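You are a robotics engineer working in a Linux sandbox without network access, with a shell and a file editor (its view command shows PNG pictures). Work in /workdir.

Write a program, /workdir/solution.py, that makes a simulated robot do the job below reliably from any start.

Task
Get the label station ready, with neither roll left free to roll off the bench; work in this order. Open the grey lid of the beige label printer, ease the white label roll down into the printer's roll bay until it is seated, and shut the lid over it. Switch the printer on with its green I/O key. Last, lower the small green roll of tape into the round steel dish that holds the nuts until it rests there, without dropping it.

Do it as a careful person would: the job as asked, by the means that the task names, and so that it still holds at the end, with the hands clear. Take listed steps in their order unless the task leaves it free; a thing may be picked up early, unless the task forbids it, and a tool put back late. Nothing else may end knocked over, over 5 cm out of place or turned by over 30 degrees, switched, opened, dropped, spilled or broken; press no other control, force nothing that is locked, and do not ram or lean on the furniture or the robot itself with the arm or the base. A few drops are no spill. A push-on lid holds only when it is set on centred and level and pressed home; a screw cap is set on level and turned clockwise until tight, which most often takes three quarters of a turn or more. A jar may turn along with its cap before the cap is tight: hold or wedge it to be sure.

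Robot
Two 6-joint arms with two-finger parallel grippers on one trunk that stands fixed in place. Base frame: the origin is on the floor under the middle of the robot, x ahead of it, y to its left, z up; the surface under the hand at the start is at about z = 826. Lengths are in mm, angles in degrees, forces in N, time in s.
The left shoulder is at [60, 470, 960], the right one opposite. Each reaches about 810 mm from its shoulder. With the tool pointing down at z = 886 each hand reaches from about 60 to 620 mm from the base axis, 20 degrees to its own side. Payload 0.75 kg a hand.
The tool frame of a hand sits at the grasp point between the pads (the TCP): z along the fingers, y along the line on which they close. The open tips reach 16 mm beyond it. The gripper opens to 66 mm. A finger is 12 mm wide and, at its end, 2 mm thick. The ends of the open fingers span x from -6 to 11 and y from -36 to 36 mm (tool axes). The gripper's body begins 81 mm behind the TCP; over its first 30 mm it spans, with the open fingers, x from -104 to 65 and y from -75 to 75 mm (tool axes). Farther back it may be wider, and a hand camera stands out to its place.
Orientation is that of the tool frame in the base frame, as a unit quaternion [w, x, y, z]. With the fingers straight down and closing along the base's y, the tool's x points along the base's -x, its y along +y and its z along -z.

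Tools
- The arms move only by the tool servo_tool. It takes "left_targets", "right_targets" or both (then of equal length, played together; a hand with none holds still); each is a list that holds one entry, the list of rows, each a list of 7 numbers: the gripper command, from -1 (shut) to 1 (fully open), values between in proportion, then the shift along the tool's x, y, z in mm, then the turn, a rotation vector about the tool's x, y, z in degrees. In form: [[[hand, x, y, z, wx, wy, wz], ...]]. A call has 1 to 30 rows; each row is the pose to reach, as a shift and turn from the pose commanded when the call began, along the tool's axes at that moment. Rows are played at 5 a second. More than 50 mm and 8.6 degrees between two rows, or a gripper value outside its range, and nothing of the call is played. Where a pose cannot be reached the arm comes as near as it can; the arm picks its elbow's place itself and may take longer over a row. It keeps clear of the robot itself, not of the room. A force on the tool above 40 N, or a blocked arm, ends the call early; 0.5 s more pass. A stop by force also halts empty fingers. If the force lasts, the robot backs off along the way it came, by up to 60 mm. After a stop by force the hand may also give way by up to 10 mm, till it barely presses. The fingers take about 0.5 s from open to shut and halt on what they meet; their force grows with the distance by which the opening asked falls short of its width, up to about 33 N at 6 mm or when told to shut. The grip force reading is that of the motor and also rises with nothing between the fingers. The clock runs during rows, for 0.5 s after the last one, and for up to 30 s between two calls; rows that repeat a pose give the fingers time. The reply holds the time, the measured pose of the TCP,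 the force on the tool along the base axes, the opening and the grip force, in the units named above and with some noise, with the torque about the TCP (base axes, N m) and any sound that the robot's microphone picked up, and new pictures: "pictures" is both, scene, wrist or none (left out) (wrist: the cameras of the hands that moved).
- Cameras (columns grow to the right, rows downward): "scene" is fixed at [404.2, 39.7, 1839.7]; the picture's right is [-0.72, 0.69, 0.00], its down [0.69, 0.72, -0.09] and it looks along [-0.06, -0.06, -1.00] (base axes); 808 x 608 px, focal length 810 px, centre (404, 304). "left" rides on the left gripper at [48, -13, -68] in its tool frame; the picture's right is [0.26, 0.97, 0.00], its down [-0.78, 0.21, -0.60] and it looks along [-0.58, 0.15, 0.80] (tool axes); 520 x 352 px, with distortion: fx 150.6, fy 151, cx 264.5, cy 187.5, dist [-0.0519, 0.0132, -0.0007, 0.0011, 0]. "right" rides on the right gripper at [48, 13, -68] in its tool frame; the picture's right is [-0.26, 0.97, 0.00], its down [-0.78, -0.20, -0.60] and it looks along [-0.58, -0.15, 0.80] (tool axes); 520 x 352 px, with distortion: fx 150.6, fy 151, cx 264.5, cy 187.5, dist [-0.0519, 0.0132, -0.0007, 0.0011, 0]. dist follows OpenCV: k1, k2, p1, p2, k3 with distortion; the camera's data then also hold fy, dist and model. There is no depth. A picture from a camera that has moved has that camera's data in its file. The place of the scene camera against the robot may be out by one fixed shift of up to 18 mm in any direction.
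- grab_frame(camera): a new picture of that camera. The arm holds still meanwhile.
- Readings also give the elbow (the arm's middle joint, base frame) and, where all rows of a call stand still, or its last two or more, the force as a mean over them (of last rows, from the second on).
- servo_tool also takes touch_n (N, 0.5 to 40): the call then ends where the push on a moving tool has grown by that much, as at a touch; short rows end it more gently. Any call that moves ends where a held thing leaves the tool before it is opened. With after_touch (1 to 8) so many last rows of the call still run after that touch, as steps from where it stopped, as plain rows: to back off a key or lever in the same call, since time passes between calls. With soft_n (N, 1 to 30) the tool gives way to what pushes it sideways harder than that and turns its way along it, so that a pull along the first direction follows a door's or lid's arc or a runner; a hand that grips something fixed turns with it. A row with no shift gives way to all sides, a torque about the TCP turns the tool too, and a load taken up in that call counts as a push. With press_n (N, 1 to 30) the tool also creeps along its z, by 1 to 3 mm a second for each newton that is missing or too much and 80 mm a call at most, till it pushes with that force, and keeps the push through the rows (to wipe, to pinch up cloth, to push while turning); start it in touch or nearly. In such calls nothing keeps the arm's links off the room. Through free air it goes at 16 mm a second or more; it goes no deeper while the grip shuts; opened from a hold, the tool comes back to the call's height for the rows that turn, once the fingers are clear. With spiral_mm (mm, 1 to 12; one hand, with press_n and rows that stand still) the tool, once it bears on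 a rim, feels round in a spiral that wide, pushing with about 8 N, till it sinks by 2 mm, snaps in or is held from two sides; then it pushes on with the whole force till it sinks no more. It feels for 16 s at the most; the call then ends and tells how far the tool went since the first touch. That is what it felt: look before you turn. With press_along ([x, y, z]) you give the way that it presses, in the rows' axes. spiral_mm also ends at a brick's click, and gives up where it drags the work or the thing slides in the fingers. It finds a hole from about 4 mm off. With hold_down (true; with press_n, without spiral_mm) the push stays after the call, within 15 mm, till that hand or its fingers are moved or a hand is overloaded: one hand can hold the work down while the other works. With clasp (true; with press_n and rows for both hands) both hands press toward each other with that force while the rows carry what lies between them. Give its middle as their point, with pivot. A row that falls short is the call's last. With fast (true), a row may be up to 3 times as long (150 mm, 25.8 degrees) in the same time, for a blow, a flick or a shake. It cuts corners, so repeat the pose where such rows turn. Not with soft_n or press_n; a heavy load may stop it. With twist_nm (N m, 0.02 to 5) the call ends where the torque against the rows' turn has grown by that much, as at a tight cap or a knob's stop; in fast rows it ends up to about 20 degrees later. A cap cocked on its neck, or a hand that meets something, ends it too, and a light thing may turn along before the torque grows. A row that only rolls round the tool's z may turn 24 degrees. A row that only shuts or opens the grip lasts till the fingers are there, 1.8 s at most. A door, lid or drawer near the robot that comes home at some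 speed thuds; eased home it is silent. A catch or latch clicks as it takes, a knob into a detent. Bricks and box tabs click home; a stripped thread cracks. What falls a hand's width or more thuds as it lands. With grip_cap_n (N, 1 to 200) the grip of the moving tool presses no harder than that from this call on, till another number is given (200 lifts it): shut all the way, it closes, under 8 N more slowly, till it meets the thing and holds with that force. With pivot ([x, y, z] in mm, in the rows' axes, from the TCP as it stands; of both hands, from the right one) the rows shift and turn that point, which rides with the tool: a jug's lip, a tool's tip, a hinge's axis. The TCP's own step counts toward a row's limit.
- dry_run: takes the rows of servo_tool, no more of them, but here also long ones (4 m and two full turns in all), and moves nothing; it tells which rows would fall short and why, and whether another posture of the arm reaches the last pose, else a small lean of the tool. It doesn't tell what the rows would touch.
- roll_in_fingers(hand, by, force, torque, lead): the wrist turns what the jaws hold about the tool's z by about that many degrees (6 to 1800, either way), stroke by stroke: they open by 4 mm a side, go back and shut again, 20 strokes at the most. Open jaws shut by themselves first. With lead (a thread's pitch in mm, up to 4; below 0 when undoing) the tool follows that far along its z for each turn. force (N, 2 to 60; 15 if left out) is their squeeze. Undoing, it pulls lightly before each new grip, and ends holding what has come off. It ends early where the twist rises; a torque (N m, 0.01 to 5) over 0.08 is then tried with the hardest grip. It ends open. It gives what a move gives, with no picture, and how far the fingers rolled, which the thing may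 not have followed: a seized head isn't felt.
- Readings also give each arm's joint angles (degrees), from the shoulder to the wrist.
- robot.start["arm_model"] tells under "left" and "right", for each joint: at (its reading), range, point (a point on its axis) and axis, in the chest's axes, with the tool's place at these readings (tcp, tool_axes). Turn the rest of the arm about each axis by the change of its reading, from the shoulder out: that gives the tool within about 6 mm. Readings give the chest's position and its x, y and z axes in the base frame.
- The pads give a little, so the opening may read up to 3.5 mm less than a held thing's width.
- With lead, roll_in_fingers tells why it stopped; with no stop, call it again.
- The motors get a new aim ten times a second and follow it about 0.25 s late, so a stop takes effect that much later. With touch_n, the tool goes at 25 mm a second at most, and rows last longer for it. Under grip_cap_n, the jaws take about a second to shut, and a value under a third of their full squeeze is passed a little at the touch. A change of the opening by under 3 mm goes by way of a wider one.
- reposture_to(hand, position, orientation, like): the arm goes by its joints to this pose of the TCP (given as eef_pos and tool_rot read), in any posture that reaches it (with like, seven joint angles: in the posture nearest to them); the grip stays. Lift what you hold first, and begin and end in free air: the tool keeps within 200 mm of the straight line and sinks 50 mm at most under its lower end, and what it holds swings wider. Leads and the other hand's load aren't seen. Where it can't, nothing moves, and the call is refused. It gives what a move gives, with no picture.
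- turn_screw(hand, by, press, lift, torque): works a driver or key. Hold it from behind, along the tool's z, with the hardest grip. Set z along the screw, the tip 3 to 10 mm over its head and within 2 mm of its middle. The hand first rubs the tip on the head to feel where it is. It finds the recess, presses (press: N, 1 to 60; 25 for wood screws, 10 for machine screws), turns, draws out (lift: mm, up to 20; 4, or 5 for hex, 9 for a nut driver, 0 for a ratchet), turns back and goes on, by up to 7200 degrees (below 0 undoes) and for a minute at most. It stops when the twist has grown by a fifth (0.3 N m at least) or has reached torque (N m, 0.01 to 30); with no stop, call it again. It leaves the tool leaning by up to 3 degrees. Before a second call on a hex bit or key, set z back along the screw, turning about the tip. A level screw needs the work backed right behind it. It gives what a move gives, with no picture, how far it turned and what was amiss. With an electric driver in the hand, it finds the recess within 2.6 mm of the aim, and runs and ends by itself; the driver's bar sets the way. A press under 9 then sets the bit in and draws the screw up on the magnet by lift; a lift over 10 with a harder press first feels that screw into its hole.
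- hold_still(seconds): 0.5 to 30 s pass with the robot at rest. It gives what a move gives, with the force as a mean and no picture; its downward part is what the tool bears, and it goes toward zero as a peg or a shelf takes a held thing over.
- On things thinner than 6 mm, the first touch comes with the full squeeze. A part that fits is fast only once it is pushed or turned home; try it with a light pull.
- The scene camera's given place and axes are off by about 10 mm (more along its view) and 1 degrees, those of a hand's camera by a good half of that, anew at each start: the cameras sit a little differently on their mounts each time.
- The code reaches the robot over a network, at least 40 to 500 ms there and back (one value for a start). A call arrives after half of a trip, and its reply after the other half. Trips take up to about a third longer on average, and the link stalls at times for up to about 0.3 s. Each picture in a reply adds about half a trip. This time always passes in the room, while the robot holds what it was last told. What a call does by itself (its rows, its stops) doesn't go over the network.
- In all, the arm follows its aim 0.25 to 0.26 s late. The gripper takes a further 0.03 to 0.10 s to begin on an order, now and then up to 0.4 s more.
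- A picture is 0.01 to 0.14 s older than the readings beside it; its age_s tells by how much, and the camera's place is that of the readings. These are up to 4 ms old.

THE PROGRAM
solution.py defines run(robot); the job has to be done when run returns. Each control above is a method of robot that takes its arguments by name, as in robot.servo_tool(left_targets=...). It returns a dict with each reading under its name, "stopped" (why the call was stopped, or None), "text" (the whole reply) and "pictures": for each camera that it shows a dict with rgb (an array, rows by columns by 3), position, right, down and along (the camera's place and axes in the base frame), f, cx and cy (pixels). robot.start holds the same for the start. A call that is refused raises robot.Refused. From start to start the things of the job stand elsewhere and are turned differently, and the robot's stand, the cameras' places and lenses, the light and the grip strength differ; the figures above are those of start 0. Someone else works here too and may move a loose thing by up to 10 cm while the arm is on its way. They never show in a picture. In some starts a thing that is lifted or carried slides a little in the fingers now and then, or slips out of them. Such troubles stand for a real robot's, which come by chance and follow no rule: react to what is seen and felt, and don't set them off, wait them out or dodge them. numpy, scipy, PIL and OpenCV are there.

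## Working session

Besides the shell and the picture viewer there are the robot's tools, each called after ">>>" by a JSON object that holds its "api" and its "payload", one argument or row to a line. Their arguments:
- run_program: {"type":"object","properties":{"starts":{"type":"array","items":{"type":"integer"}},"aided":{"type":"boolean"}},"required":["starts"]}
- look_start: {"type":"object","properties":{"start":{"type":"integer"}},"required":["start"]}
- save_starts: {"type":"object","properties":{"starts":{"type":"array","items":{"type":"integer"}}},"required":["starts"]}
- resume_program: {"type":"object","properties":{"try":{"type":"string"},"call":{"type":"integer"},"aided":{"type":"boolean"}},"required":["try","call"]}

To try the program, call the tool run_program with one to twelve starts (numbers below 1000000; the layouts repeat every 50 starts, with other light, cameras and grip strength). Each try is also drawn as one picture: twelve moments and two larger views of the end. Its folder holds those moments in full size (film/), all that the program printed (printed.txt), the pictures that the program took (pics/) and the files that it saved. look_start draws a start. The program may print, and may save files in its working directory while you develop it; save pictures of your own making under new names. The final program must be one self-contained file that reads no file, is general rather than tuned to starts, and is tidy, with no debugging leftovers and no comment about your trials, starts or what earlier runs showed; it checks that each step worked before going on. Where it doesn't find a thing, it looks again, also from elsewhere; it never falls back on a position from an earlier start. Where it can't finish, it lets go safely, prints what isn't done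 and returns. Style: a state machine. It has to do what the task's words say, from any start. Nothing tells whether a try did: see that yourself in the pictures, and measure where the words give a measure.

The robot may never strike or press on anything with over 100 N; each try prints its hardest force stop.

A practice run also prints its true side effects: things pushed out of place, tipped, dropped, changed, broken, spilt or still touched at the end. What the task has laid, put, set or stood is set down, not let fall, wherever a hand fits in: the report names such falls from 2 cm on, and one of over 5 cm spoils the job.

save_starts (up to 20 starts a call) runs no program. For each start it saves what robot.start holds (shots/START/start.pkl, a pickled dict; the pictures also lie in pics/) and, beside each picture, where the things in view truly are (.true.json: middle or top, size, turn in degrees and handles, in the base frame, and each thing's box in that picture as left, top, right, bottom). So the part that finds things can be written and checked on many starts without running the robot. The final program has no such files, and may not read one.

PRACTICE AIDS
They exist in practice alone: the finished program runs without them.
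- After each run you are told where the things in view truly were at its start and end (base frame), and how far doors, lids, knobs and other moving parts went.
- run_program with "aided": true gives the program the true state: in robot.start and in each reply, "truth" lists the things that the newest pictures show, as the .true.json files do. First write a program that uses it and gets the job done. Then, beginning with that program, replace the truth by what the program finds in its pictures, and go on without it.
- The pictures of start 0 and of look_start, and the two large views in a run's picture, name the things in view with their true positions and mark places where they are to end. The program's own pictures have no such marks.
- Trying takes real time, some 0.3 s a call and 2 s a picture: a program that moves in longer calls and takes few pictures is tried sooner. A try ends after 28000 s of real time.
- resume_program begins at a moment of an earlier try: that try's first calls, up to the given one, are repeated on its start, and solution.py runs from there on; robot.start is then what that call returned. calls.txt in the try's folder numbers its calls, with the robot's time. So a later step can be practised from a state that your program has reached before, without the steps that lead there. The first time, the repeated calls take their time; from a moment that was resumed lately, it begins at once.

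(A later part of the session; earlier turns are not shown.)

View /workdir/dev/m0.jpg

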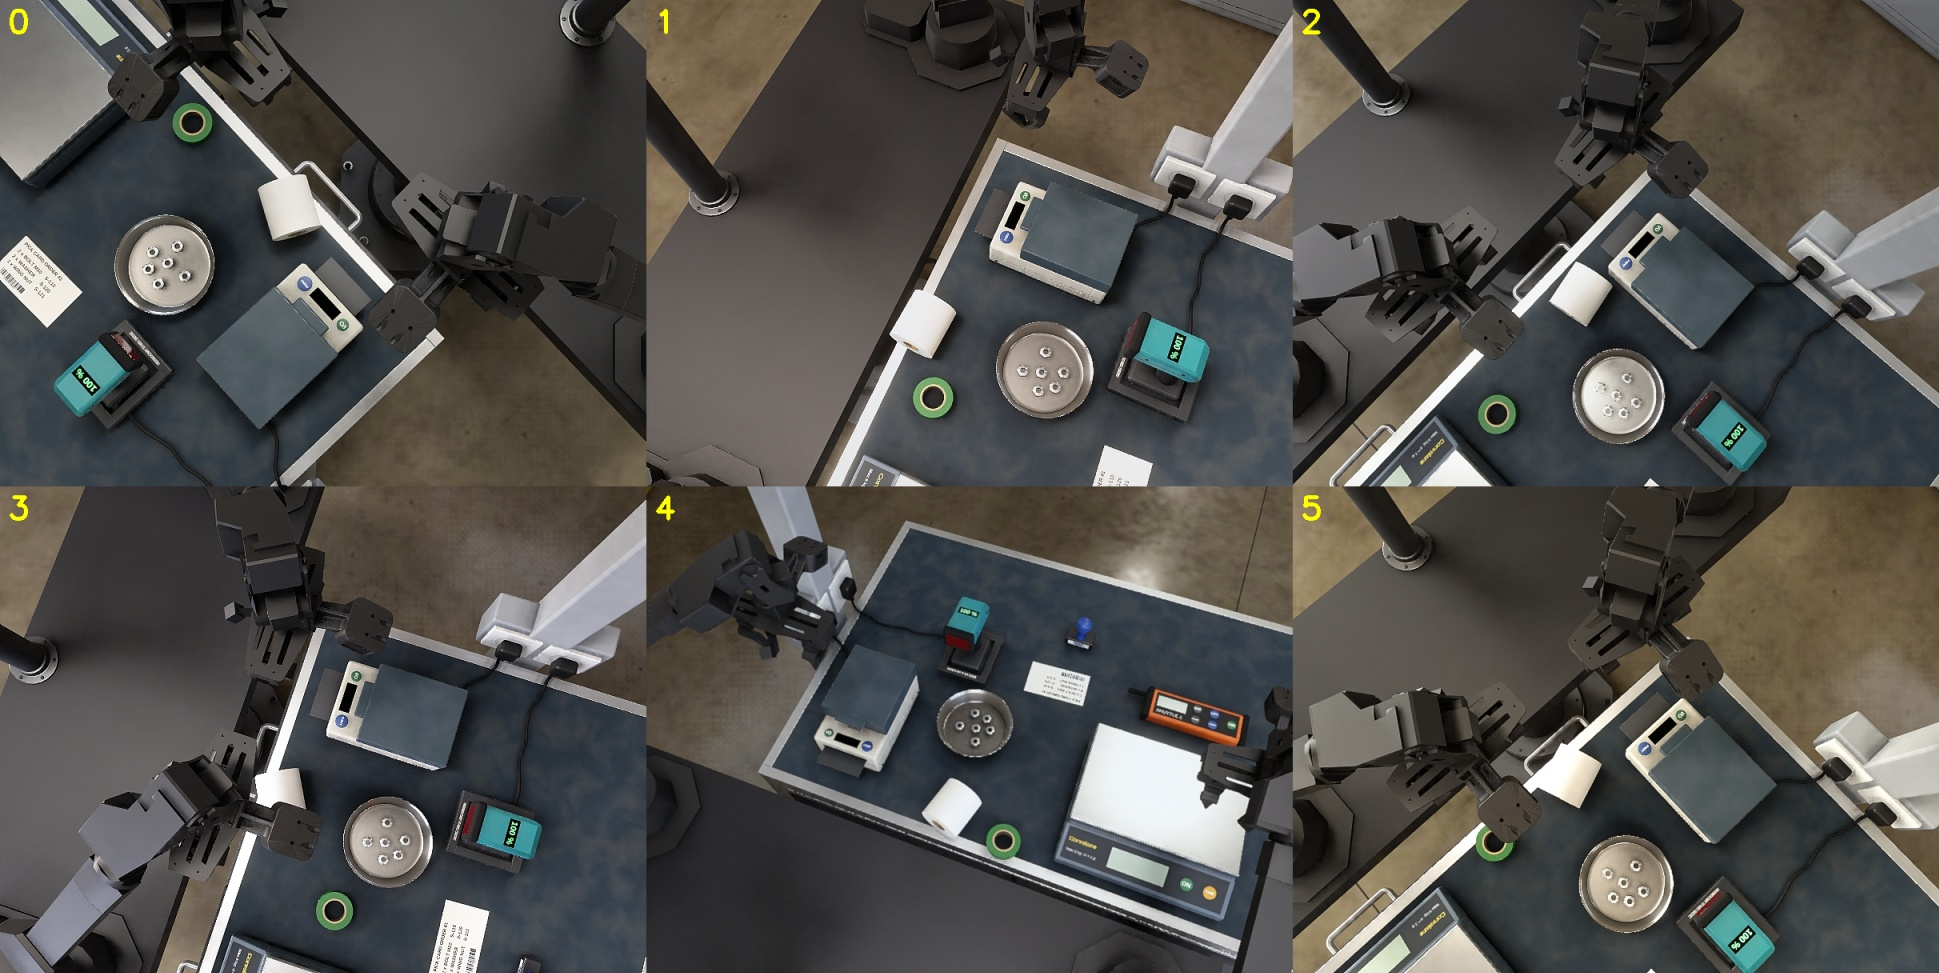

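View /workdir/dev/m1.jpg

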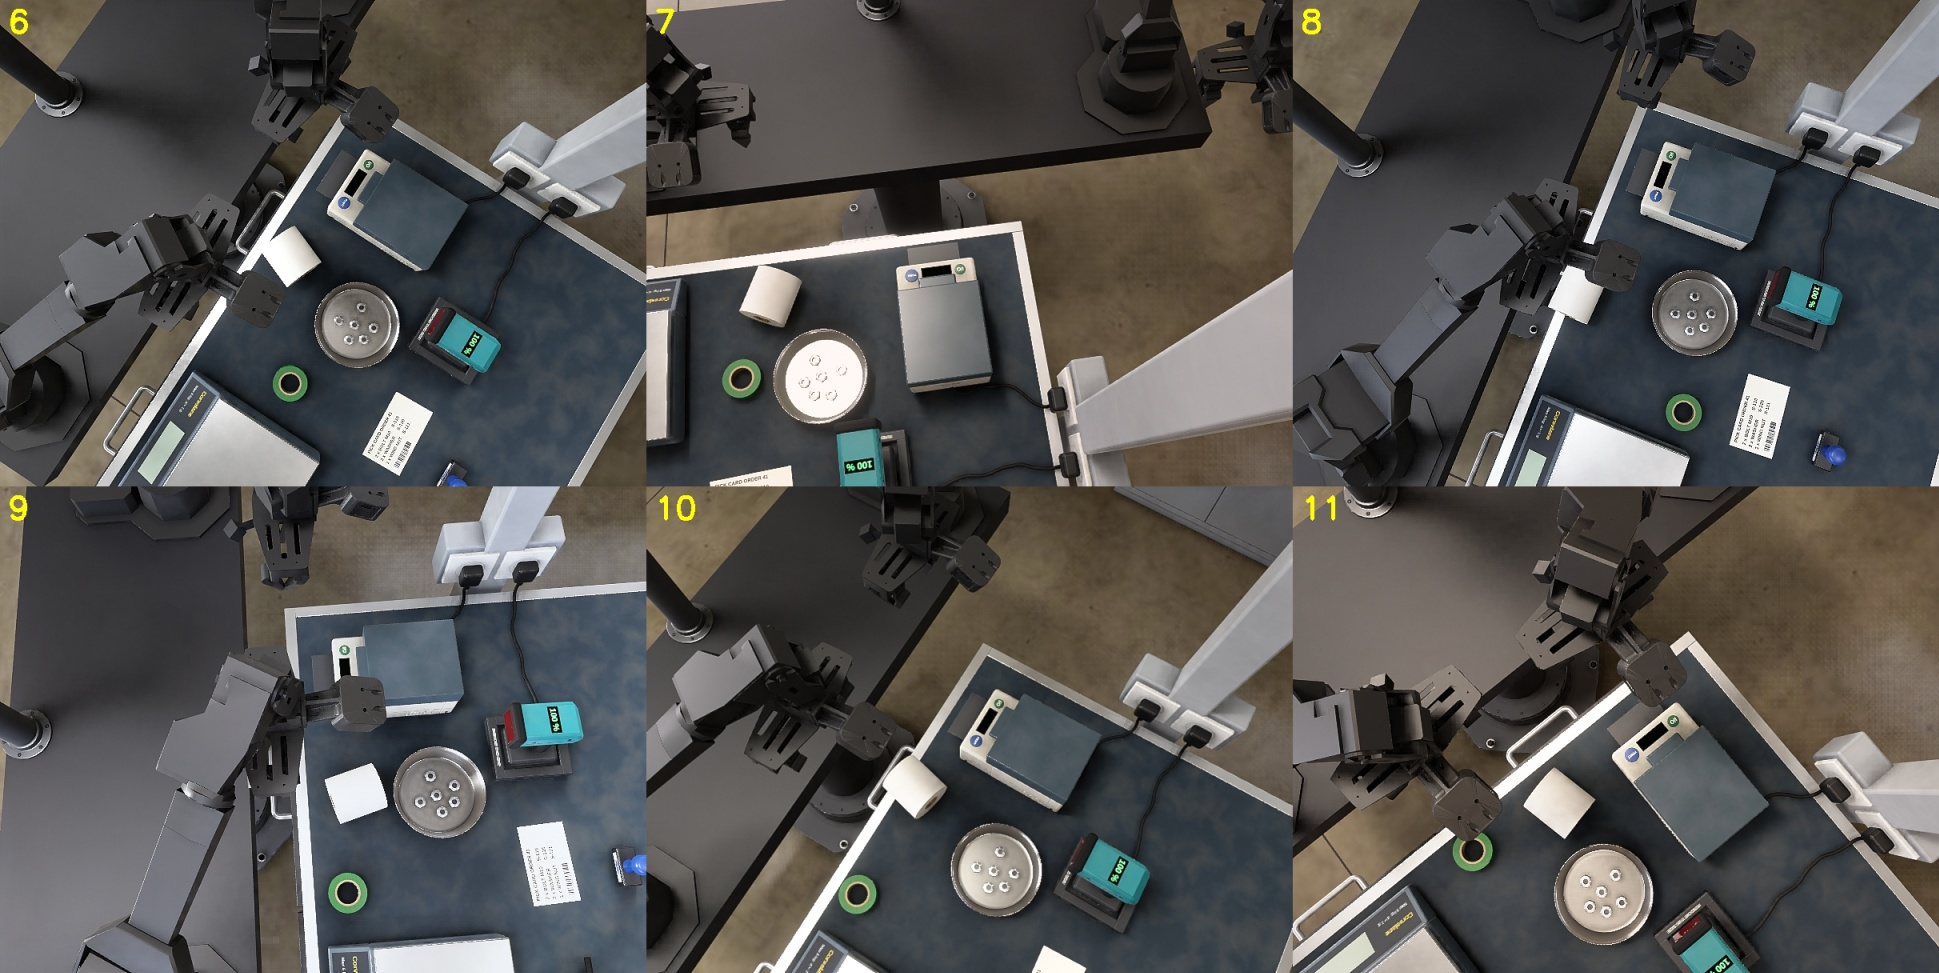

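View /workdir/dev/m2.jpg

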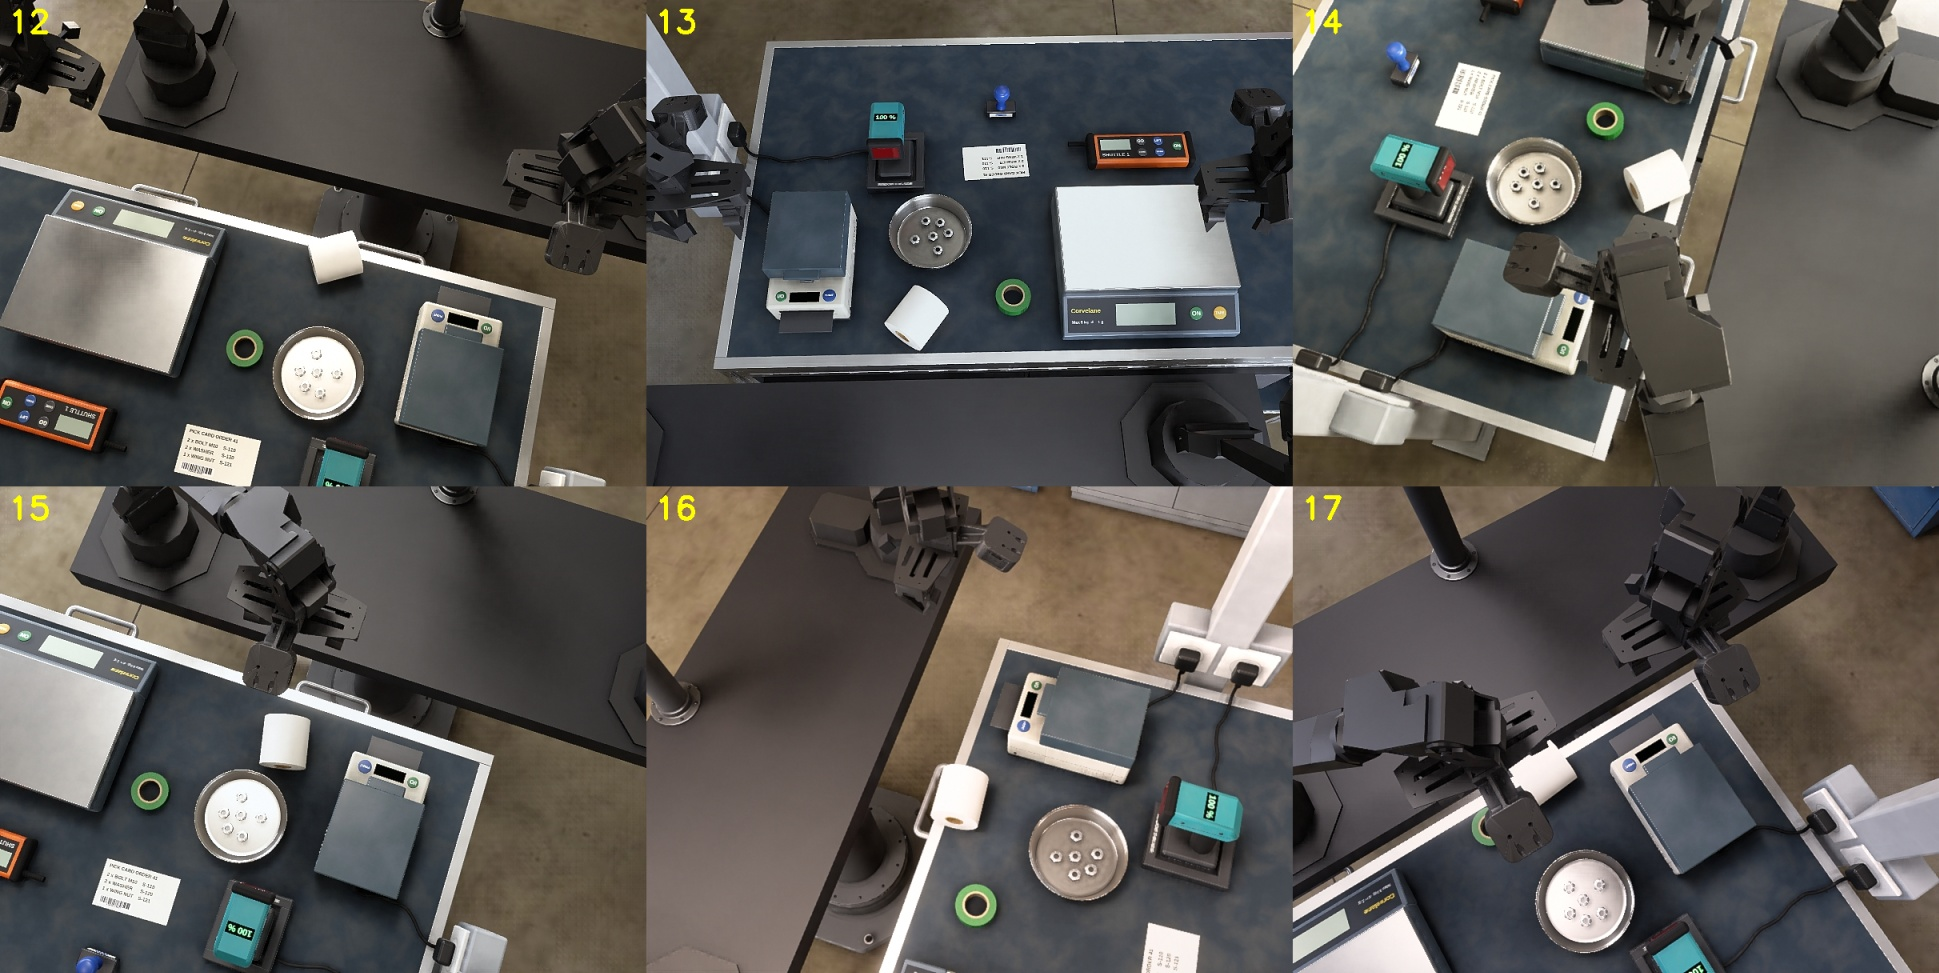

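```bash
cd /workdir && python3 - <<'E'
import json,glob
seen={}
for f in sorted(glob.glob('shots/*/pics/*.true.json')):
    for t in json.load(open(f))['things']:
        if t['name'] not in seen:
            seen[t['name']]=1; print(f,t)
E
```

```text
shots/0/pics/000_left.true.json {'name': 'printer lid', 'centre': [507.0, 45.0, 928.0], 'handles': [[427.0, 45.0, 933.0]], 'moves': 'turns', 'axis': [0.0, 1.0, 0.0], 'pivot': [585.0, 45.0, 903.0], 'now': -0.0, 'shut_open': [0.0, 105.0], 'box': [195, 162, 252, 219]}
shots/0/pics/000_left.true.json {'name': 'label roll', 'centre': [345.0, -96.0, 864.0], 'size': [80.0, 76.0, 76.0], 'yaw': -116.0, 'tilt': 0, 'foot_top_z': [826.0, 902.0], 'box': [146, 78, 202, 134]}
shots/0/pics/000_left.true.json {'name': 'printer power key', 'centre': [405.0, 85.0, 901.0], 'handles': [[405.0, 85.0, 903.0]], 'moves': 'slides', 'axis': [0.0, 0.0, -1.0], 'now': -0.0, 'shut_open': [0.0, 2.0], 'box': [242, 156, 249, 162]}
shots/0/pics/000_left.true.json {'name': 'insulating tape', 'centre': [364.0, -301.0, 835.0], 'size': [62.0, 62.0, 19.0], 'yaw': 36.0, 'tilt': 0, 'foot_top_z': [826.0, 845.0], 'box': [66, 66, 109, 102]}
shots/0/pics/000_left.true.json {'name': 'parts dish', 'top': [540.0, -160.0, 840.0], 'size': [94.0, 94.0], 'yaw': -90.0}
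shots/0/pics/000_left.true.json {'name': 'print key', 'centre': [405.0, 5.0, 901.0], 'handles': [[405.0, 5.0, 903.0]], 'moves': 'slides', 'axis': [0.0, 0.0, -1.0], 'now': -0.0, 'shut_open': [0.0, 2.0]}
shots/0/pics/000_left.true.json {'name': 'label printer', 'centre': [467.0, 45.0, 864.0], 'size': [130.0, 236.0, 77.0], 'yaw': -90.0, 'tilt': 0, 'foot_top_z': [826.0, 903.0], 'box': [203, 124, 258, 173]}
shots/0/pics/000_left.true.json {'name': 'nut', 'centre': [510.0, -172.0, 844.0], 'size': [19.0, 16.0, 8.0], 'yaw': 25.0, 'tilt': 0, 'foot_top_z': [840.0, 848.0]}
shots/0/pics/000_left.true.json {'name': 'steel parts dish', 'centre': [540.0, -160.0, 847.0], 'size': [150.0, 146.0, 42.0], 'yaw': -90.0, 'tilt': 0, 'foot_top_z': [826.0, 868.0]}
shots/1/pics/000_left.true.json {'name': 'scale power key', 'centre': [272.0, -510.0, 869.0], 'handles': [[272.0, -510.0, 871.0]], 'moves': 'slides', 'axis': [0.37, 0.0, -0.93], 'now': -0.0, 'shut_open': [0.0, 2.0]}
shots/1/pics/000_left.true.json {'name': 'tare key', 'centre': [272.0, -550.0, 869.0], 'handles': [[272.0, -550.0, 871.0]], 'moves': 'slides', 'axis': [0.37, 0.0, -0.93], 'now': -0.0, 'shut_open': [0.0, 2.0]}
shots/1/pics/000_left.true.json {'name': 'parts scale', 'centre': [375.0, -435.0, 863.0], 'size': [300.0, 270.0, 74.0], 'yaw': -90.0, 'tilt': 0, 'foot_top_z': [826.0, 900.0], 'box': [-56, -32, 81, 150]}
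shots/1/pics/000_left.true.json {'name': 'label printer plug', 'centre': [535.0, 313.0, 906.0], 'size': [36.0, 40.0, 43.0], 'yaw': 0.0, 'tilt': 90, 'foot_top_z': [886.0, 926.0], 'box': [279, 196, 290, 214]}
shots/1/pics/000_left.true.json {'name': 'label printer cord', 'centre': [509.0, 237.0, 836.0], 'corners': [[537.0, 299.0, 841.0], [533.0, 303.0, 862.0], [485.0, 145.0, 846.0], [485.0, 145.0, 846.0]], 'top_z': 876.0, 'box': [262, 173, 283, 196]}
shots/1/pics/000_left.true.json {'name': 'barcode scanner', 'centre': [588.0, 10.0, 922.0], 'size': [66.0, 114.0, 171.0], 'yaw': -90.0, 'tilt': 0, 'foot_top_z': [836.0, 1008.0]}
shots/1/pics/000_left.true.json {'name': 'come key', 'centre': [607.0, -470.0, 854.0], 'handles': [[607.0, -470.0, 856.0]], 'moves': 'slides', 'axis': [0.0, 0.0, -1.0], 'now': -0.0, 'shut_open': [0.0, 2.0], 'box': [10, 158, 22, 164]}
shots/13/pics/000_left.true.json {'name': 'down key', 'centre': [607.0, -504.0, 854.0], 'handles': [[607.0, -504.0, 856.0]], 'moves': 'slides', 'axis': [0.0, 0.0, -1.0], 'now': -0.0, 'shut_open': [0.0, 2.0]}
shots/16/pics/000_left.true.json {'name': "printer's roll bay", 'top': [508.0, 145.0, 838.0], 'size': [92.0, 104.0], 'yaw': -90.0}
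```

```bash
cd /workdir && cat > dev/crop.py <<'E'
import pickle,json,numpy as np,cv2
def box(s,c,n):
    for t in json.load(open(f'shots/{s}/pics/000_{c}.true.json'))['things']:
        if t['name']==n: return t.get('box')
rows=[]
for n,L,h in (('label printer',[1,4,16,14,7],110),('label roll',[7,16,4,10,1],55),('insulating tape',[7,16,4,13,1],40)):
    r=[]
    for s in L:
        d=pickle.load(open(f'shots/{s}/start.pkl','rb')); im=d['pictures']['scene']['rgb'][:,:,::-1]
        b=box(s,'scene',n); cx,cy=(b[0]+b[2])//2,(b[1]+b[3])//2
        r.append(cv2.resize(cv2.getRectSubPix(np.ascontiguousarray(im),(2*h,2*h),(cx,cy)),(380,380),interpolation=cv2.INTER_CUBIC))
    rows.append(np.hstack(r))
cv2.imwrite('dev/c.jpg',np.vstack(rows))
d=pickle.load(open(f'shots/7/start.pkl','rb'))
cv2.imwrite('dev/c2.jpg',cv2.resize(d['pictures']['right']['rgb'][:,:,::-1],None,fx=2.5,fy=2.5,interpolation=cv2.INTER_CUBIC))
E
python3 dev/crop.py
```

```text
(no output)
```

View /workdir/dev/c.jpg

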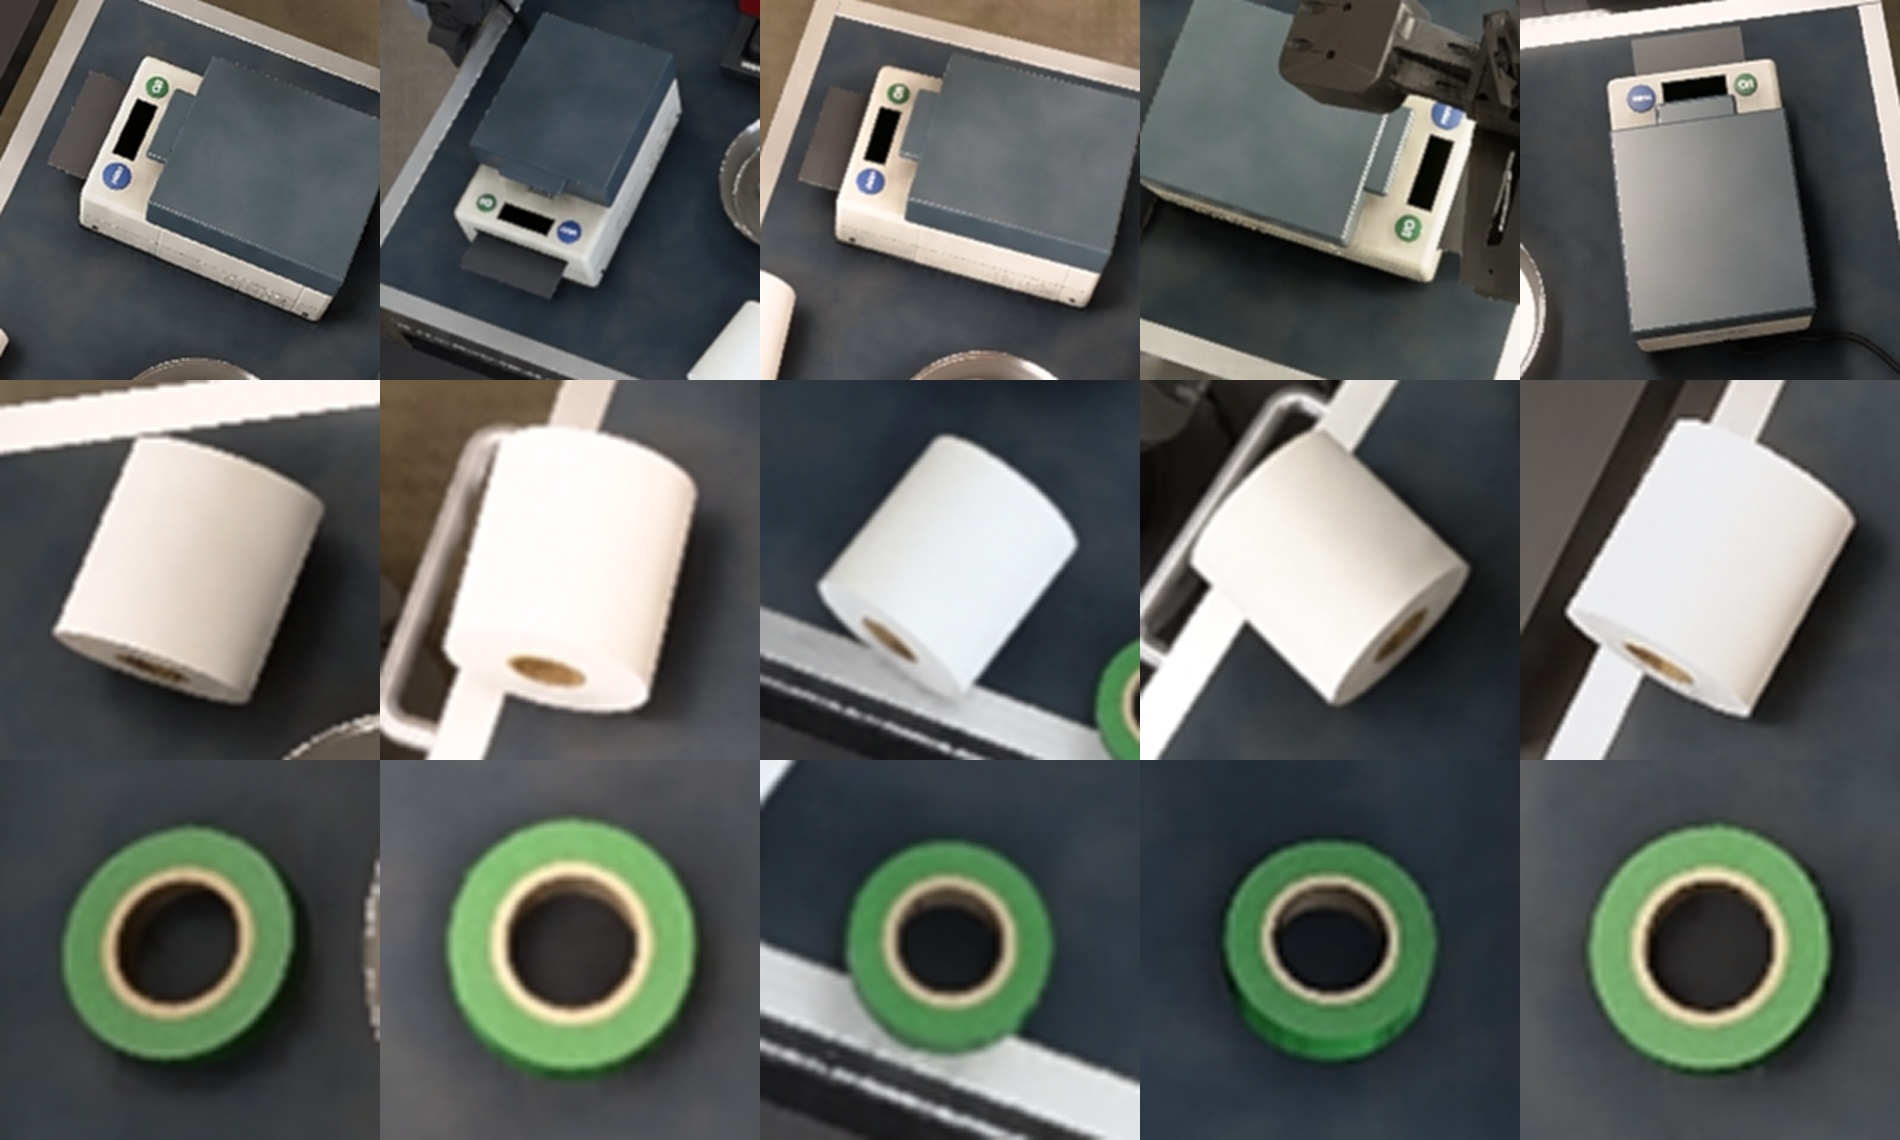

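View /workdir/dev/c2.jpg

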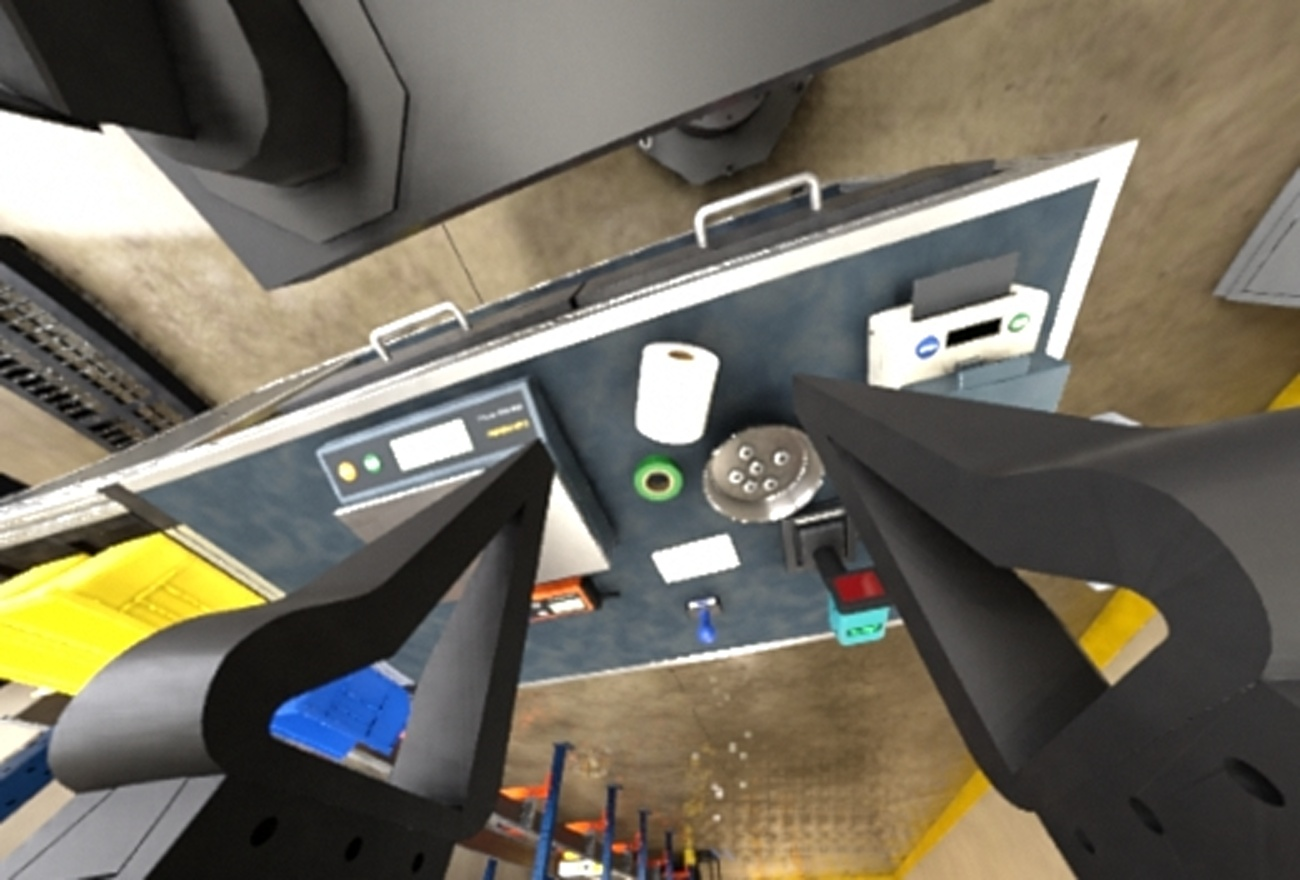

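```bash
cd /workdir && cat > dev/xlib.py <<'E'
import numpy as np, cv2, pickle
from scipy.spatial.transform import Rotation as Rot
np.set_printoptions(precision=1,suppress=True,linewidth=200)
R0=np.diag([-1.,1,-1])
def rx(a): return Rot.from_euler('x',a,degrees=True).as_matrix()
def ry(a): return Rot.from_euler('y',a,degrees=True).as_matrix()
def rz(a): return Rot.from_euler('z',a,degrees=True).as_matrix()
def ori(yaw=0,pitch=0,roll=0): return rz(yaw)@ry(-pitch)@R0@rz(roll)
def q2R(q): return Rot.from_quat([q[1],q[2],q[3],q[0]]).as_matrix()
def rv(R): return Rot.from_matrix(R).as_rotvec(degrees=True)
def Rv(v): return Rot.from_rotvec(v,degrees=True).as_matrix()
class X:
    def __init__(s,robot):
        s.r=robot; s.last=robot.start; s.log=[]
        s.cmd={h:[np.array(s.last[h+'_eef_pos']),q2R(s.last[h+'_tool_rot'])] for h in('left','right')}
        s.g={'left':1,'right':1}
        s.T={}; s.truth(s.last)
    def truth(s,r):
        t=r.get('truth')
        if t:
            if isinstance(t,dict): t=t.get('things',t)
            for k in t: s.T[k['name']]=k
    def pose(s,h): return np.array(s.last[h+'_eef_pos']),q2R(s.last[h+'_tool_rot'])
    def rows(s,h,pts,step,ang):
        p0,Q0=s.cmd[h]; p,Q=p0,Q0; rows=[]; ps=[]
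        for (p1,Q1,g) in pts:
            p1=np.array(p1,float); w=rv(Q.T@Q1)
            n=int(max(1,np.ceil(np.linalg.norm(p1-p)/step),np.ceil(np.linalg.norm(w)/ang)))
            for i in range(1,n+1):
                ps.append((p+(p1-p)*i/n,Q@Rv(w*i/n),g))
            p,Q=p1,Q1
        return ps
    def path(s,h,pts,step=30,ang=7,tag='',pictures=None,**kw):
        ps=s.rows(h,pts,step,ang)
        while ps:
            ch,ps=ps[:30],ps[30:]
            p0,Q0=s.cmd[h]
            rows=[[float(g),*map(float,Q0.T@(p-p0)),*map(float,rv(Q0.T@Q))] for p,Q,g in ch]
            k=dict(kw)
            if pictures and not ps: k['pictures']=pictures
            r=s.r.servo_tool(**{h+'_targets':[rows]},**k)
            s.last=r; s.truth(r); s.log.append((tag,r))
            s.g[h]=ch[-1][2]
            if r['stopped']:
                s.cmd[h]=list(s.pose(h)); s.show(h,tag); print(r['text'].split('\nt:')[0][:600]); return r
            s.cmd[h]=[ch[-1][0],ch[-1][1]]
        s.show(h,tag)
        return r
    def show(s,h,tag):
        r=s.last; p,Q=s.pose(h)
        ex=[l for l in r['text'].split('\n') if not l.startswith(('left_','right_','t:','chest'))]
        print(f"{tag:10s} t{r['t']:.1f} {h[0]} p",p,'err',p-s.cmd[h][0],rv(Q@s.cmd[h][1].T),'F',np.array(r[h+'_force']),'gap',r[h+'_finger_gap'],r[h+'_finger_force'],'J',np.round(np.array(r[h+'_joint angles'])[[0,1,3,4,5,6]]),'STOP '+str(r['stopped']) if r['stopped'] else '',' | '.join(ex)[:300])
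    def go(s,h,p,Q=None,g=None,**kw):
        return s.path(h,[(p,s.cmd[h][1] if Q is None else Q,s.g[h] if g is None else g)],**kw)
    def fix(s,h,p,Q,n=2,**kw):
        for i in range(n):
            m,M=s.pose(h)
            s.go(h,s.cmd[h][0]+(np.array(p)-m),Q@M.T@s.cmd[h][1],tag='fix',**(kw if i==n-1 else {}))
    def grab(s,c,tag=''):
        r=s.r.grab_frame(camera=c); s.truth(r); s.log.append((tag,r)); return r
    def save(s):
        pickle.dump(s.log,open('log.pkl','wb'))
E
cat > dev/e1.py <<'E'
def run(robot):
    x=X(robot); print(type(robot.start.get('truth')), str(robot.start.get('truth'))[:300])
    k=np.array(x.T['printer lid']['handles'][0])
    x.go('right',[280,-380,1150],ori(),tag='park')
    x.go('left',k+[-40,0,120],ori(),tag='above',pictures='both')
    print(x.last['text'])
    x.fix('left',k+[-40,0,120],ori())
    x.go('left',k+[-60,0,30],ori(),tag='near',pictures='wrist')
    x.go('left',k+[-60,0,10],ori(0,30),tag='near',pictures='wrist')
    x.go('left',k+[-60,0,10],ori(-40,45),g=-1,tag='near',pictures='both')
    x.go('left',k+[-60,0,110],ori(0,0),g=1,tag='up')
    x.go('left',k+[30,150,110],ori(-90,0),g=1,tag='side')
    x.go('left',k+[30,130,0],ori(-90,20),g=1,tag='side',pictures='both')
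    x.save()
E
cat > dev/mk.sh <<'E'
#!/bin/bash
cat dev/xlib.py "$@" > solution.py
E
chmod +x dev/mk.sh; dev/mk.sh dev/e1.py
```

```text
(no output)
```

>>> {"api": "run_program", "payload": {
  "starts": [0],
  "aided": true
}}

```text
start 0: the program ran to its end; ended at 17 s after 10 calls; force stops 0; side effects: none; picture: runs/002_start0/film.png
truly, at the start (base frame, mm): printer lid middle [507.0, 45.0, 928.0], turned to -0.0 degrees (shut 0.0, open 105.0); label roll middle [345.0, -96.0, 864.0], turned -116.0 degrees; printer power key middle [405.0, 85.0, 901.0], slid to -0.0 (shut 0.0, open 2.0); insulating tape middle [364.0, -301.0, 835.0], turned 36.0 degrees; parts dish top [540.0, -160.0, 840.0], turned -90.0 degrees; print key middle [405.0, 5.0, 901.0], slid to -0.0 (shut 0.0, open 2.0); label printer middle [467.0, 45.0, 864.0], turned -90.0 degrees; nut middle [510.0, -172.0, 844.0], turned 25.0 degrees; nut middle [538.0, -163.0, 844.0], turned 2.0 degrees; nut middle [532.0, -130.0, 844.0], turned -21.0 degrees; nut middle [544.0, -191.0, 844.0], turned -90.0 degrees; steel parts dish middle [540.0, -160.0, 847.0], turned -90.0 degrees; nut middle [566.0, -176.0, 844.0], turned -67.0 degrees; nut middle [570.0, -149.0, 844.0], turned -44.0 degrees
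truly, at the end (base frame, mm): printer lid middle [507.0, 45.0, 928.0], turned to -0.0 degrees (shut 0.0, open 105.0); label roll middle [345.0, -96.0, 864.0], turned -116.0 degrees; printer power key middle [405.0, 85.0, 901.0], slid to -0.0 (shut 0.0, open 2.0); insulating tape middle [364.0, -301.0, 835.0], turned 36.0 degrees; parts dish top [540.0, -160.0, 840.0], turned -90.0 degrees; label printer middle [467.0, 45.0, 864.0], turned -90.0 degrees; print key middle [405.0, 5.0, 901.0], slid to -0.0 (shut 0.0, open 2.0); label printer plug middle [635.0, 213.0, 906.0], turned 0.0 degrees; label printer cord middle [609.0, 137.0, 836.0]; scanner charger plug middle [730.0, 213.0, 906.0], turned 0.0 degrees; scanner charger cord middle [728.0, 99.0, 834.0]; nut middle [532.0, -130.0, 844.0], turned -21.0 degrees; scanner trigger middle [684.0, -90.0, 941.0], slid to -0.0 (shut 0.0, open 4.0); nut middle [570.0, -149.0, 844.0], turned -44.0 degrees; steel parts dish middle [540.0, -160.0, 847.0], turned -90.0 degrees; barcode scanner middle [688.0, -90.0, 922.0], turned -90.0 degrees
truly, parts that move: printer lid turns from 0 (shut) to 105 (open) degrees: -0 at the start, -0 to -0 on the way, -0 at the end; printer power key slides from 0 (shut) to 2 (open) mm: -0 at the start, -0 to -0 on the way, -0 at the end; print key slides from 0 (shut) to 2 (open) mm: -0 at the start, -0 to -0 on the way, -0 at the end; scale power key slides from 0 (shut) to 2 (open) mm: -0 at the start, -0 to -0 on the way, -0 at the end; tare key slides from 0 (shut) to 2 (open) mm: -0 at the start, -0 to -0 on the way, -0 at the end; left bench drawer slides from 0 (shut) to 360 (open) mm: 0 at the start, 0 to 0 on the way, 0 at the end; scanner trigger slides from 0 (shut) to 4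 (open) mm: -0 at the start, -0 to -0 on the way, -0 at the end
ow 6 (row 6: the arm is stretched; short by 10.0 mm and 0.0 degrees)
right_eef_pos: [283.0, -378.8, 1148.1]
right_tool_rot: [-0.003, 0.002, 1.0, 0.001]
right_force: [8.8, 5.4, 8.4]
right_ft_torque: [-0.22, 0.28, -0.08]
right_finger_gap: 66.1
right_finger_force: 0.2
right_joint angles: [22.1, -19.9, 0.0, 93.3, 0.2, 106.8, 22.3]
right_elbow: [15.6, -486.6, 1260.3]
left joints allow a turn about the tool's z of: [220.0, -120.0]
chest position: [0.3, 0.2, 959.9]
chest axes: [[1.0, 0.0, 0.0], [0.0, 1.0, 0.0], [0.0, 0.0, 1.0]]
fix        t4.5 l p [ 380.4   49.5 1060.1] err [-15.   10.6  15.3] [-0.7 -0.3 -0.1] F [-0.7 -0.4  4.1] gap 66.2 0.1 J [ 53.  48.  13.   0. 118.  53.]  left hand out of reach, approached as far as the arm can: row 1 (row 1: the arm is stretched; short by 10.0 mm and 0.0 degrees) | left joints allow a turn about the tool's z of: [220.0, -120.0]
fix        t5.3 l p [ 382.8   47.3 1044.7] err [-19.2  12.9   7. ] [-0.2  0.1 -0.2] F [ 5.3 -8.4  1.8] gap 66.2 0.1 J [ 53.  49.  15.   0. 117.  52.]  left hand out of reach, approached as far as the arm can: row 1 (row 1: the arm is stretched; short by 9.0 mm and 0.0 degrees) | left joints allow a turn about the tool's z of: [220.0, -120.0]
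near       t6.5 l p [350.7  60.  965.8] err [-16.3  15.    2.8] [ 0.7  0.6 -0. ] F [ 15.9 -20.8   2.7] gap 66.2 0.1 J [55. 31. 62.  0. 87. 55.]  left joints allow a turn about the tool's z of: [230.0, -120.0]
near       t8.1 l p [348.2  56.9 947.3] err [-18.8  11.9   4.3] [0.3 0.6 0.2] F [  9.7 -19.8   0.1] gap 66.2 0.1 J [ 65.  23.  85. -30.  63.  77.]  left joints allow a turn about the tool's z of: [250.0, -90.0]
near       t10.3 l p [348.8  55.3 949.3] err [-18.2  10.3   6.3] [0.2 0.1 0.3] F [  7.4 -15.6  -2.9] gap 0.0 25.9 J [ 61.  11. 110. -43.  22.  56.]  left joints allow a turn about the tool's z of: [230.0, -120.0]
up         t12.7 l p [ 346.7   59.2 1061. ] err [-20.3  14.2  18. ] [-1.  -0.8 -0.5] F [-15.6  21.7 -12.6] gap 66.0 0.1 J [ 55.  31.  45.   0. 103.  55.]  left joints allow a turn about the tool's z of: [230.0, -120.0]
side       t15.9 l p [ 441.5  205.2 1044.6] err [-15.5  10.2   1.6] [-0.2  1.   0.1] F [ 18.8 -13.3   7.6] gap 66.0 0.0 J [ 34.  22.  62.   1.  96. -55.]  left joints allow a turn about the tool's z of: [120.0, -230.0]
side       t17.3 l p [440.1 185.5 942.4] err [-16.9  10.5   9.4] [-0.3  0.5 -0.4] F [13.2 -9.1  1.3] gap 66.0 0.1 J [ 29.  19.  89.  20.  63. -69.]  left joints allow a turn about the tool's z of: [100.0, -240.0]
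```

```bash
cd /workdir && ls runs/002_start0 runs/002_start0/*/ && head -c 1500 runs/002_start0/printed.txt; cat runs/002_start0/calls.txt | cut -c1-200; cat > dev/mont.py <<'E'
import sys,glob,cv2,numpy as np
# usage: mont.py out cols scale files...
out,cols,sc=sys.argv[1],int(sys.argv[2]),float(sys.argv[3])
ims=[]
for f in sys.argv[4:]:
    im=cv2.imread(f)
    if im.shape[1]>600: im=cv2.resize(im,(520,391),interpolation=cv2.INTER_AREA)[20:372] if sc<1.5 else im
    im=cv2.resize(im,(int(520*sc),int(352*sc)),interpolation=cv2.INTER_CUBIC)
    cv2.putText(im,'/'.join(f.split('/')[-3::2])[:-4],(5,16),0,.55,(0,255,255),1); ims.append(im)
while len(ims)%cols: ims.append(ims[0]*0)
cv2.imwrite(out,np.vstack([np.hstack(ims[i:i+cols]) for i in range(0,len(ims),cols)]))
E
python3 dev/mont.py dev/c.jpg 2 1.8 $(ls runs/002_start0/pics/*left.png | tail -4)
```

```text
runs/002_start0:
calls.txt
film
film.png
log.pkl
pics
printed.txt
solution.py

runs/002_start0/film/:
00_0s.png
01_0s.png
02_4s.png
03_4s.png
04_10s.png
05_10s.png
06_16s.png
07_16s.png
08_17s.png
09_17s.png
10_17s.png
11_17s.png

runs/002_start0/pics/:
000_left.json
000_left.png
000_right.json
000_right.png
000_scene.json
000_scene.png
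002_left.json
002_left.png
002_scene.json
002_scene.png
005_left.json
005_left.png
006_left.json
006_left.png
007_left.json
007_left.png
007_scene.json
007_scene.png
011_left.json
011_left.png
011_scene.json
011_scene.png
<class 'list'> [{'name': 'printer lid', 'centre': [507.0, 45.0, 928.0], 'handles': [[427.0, 45.0, 933.0]], 'moves': 'turns', 'axis': [0.0, 1.0, 0.0], 'pivot': [585.0, 45.0, 903.0], 'now': -0.0, 'shut_open': [0.0, 105.0]}, {'name': 'label roll', 'centre': [345.0, -96.0, 864.0], 'size': [80.0, 76.0, 76.0], 'yaw': -1
park       t2.0 r p [ 283.2 -377.6 1148.8] err [ 3.2  2.4 -1.2] [ 0.1  0.2 -0.1] F [ 9.2  4.6 10.6] gap 66.1 0.1 J [ 22. -20.  93.   0. 107.  22.]  right joints allow a turn about the tool's z of: [150.0, -190.0]
above      t3.7 l p [ 378.6   51.1 1061.2] err [-8.4  6.1  8.2] [-0.2  0.  -0. ] F [-5.3  5.3 -1.1] gap 66.2 0.1 J [ 53.  48.  13.   0. 119.  53.]  left hand out of reach, approached as far as the arm can: row 6 (row 6: the arm is stretched; short by 10.0 mm and 0.0 degrees) | left joints allow a turn about the tool's z of: [220.0, -120.0]
t: 3.7
left_eef_pos: [378.6, 51.1, 1061.2]
left_tool_rot: [0.0, 0.0, 1.0, -0.002]
left_force: [-5.3, 5.3, -1.1]
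left_ft_torque: [-0.23, -0.16, 0.01]
left_finger_gap: 66.2
left_finger_force: 0.1
left_joint angles: [52.7, 48.0, 0.0, 13.3, 0.2, 118.6, 52.7]
left_elbow: [215.7, 260.3, 1117.5]
left hand out of reach, approached as far as the arm can: row 6 (row 6: the arm is stretched; short by 10.0 mm and 0.0 degrees)
right_eef_pos: [283.0, -378.8, 1148.1]
right_tool_rot: [-0.003, 0.002, 1.0, 0.001]
right_force: [8.8, 5.4, 8.4]
right_ft_torque: [-0.22, 0.28, -0.08]
right_finger_gap: 66.1
right_finger_force: 0.2
right_joint an1 2.0 s servo_tool
2 3.7 s servo_tool
3 4.5 s servo_tool
4 5.3 s servo_tool
5 6.5 s servo_tool
6 8.1 s servo_tool
7 10.3 s servo_tool
8 12.7 s servo_tool
9 15.9 s servo_tool
10 17.3 s servo_tool
```

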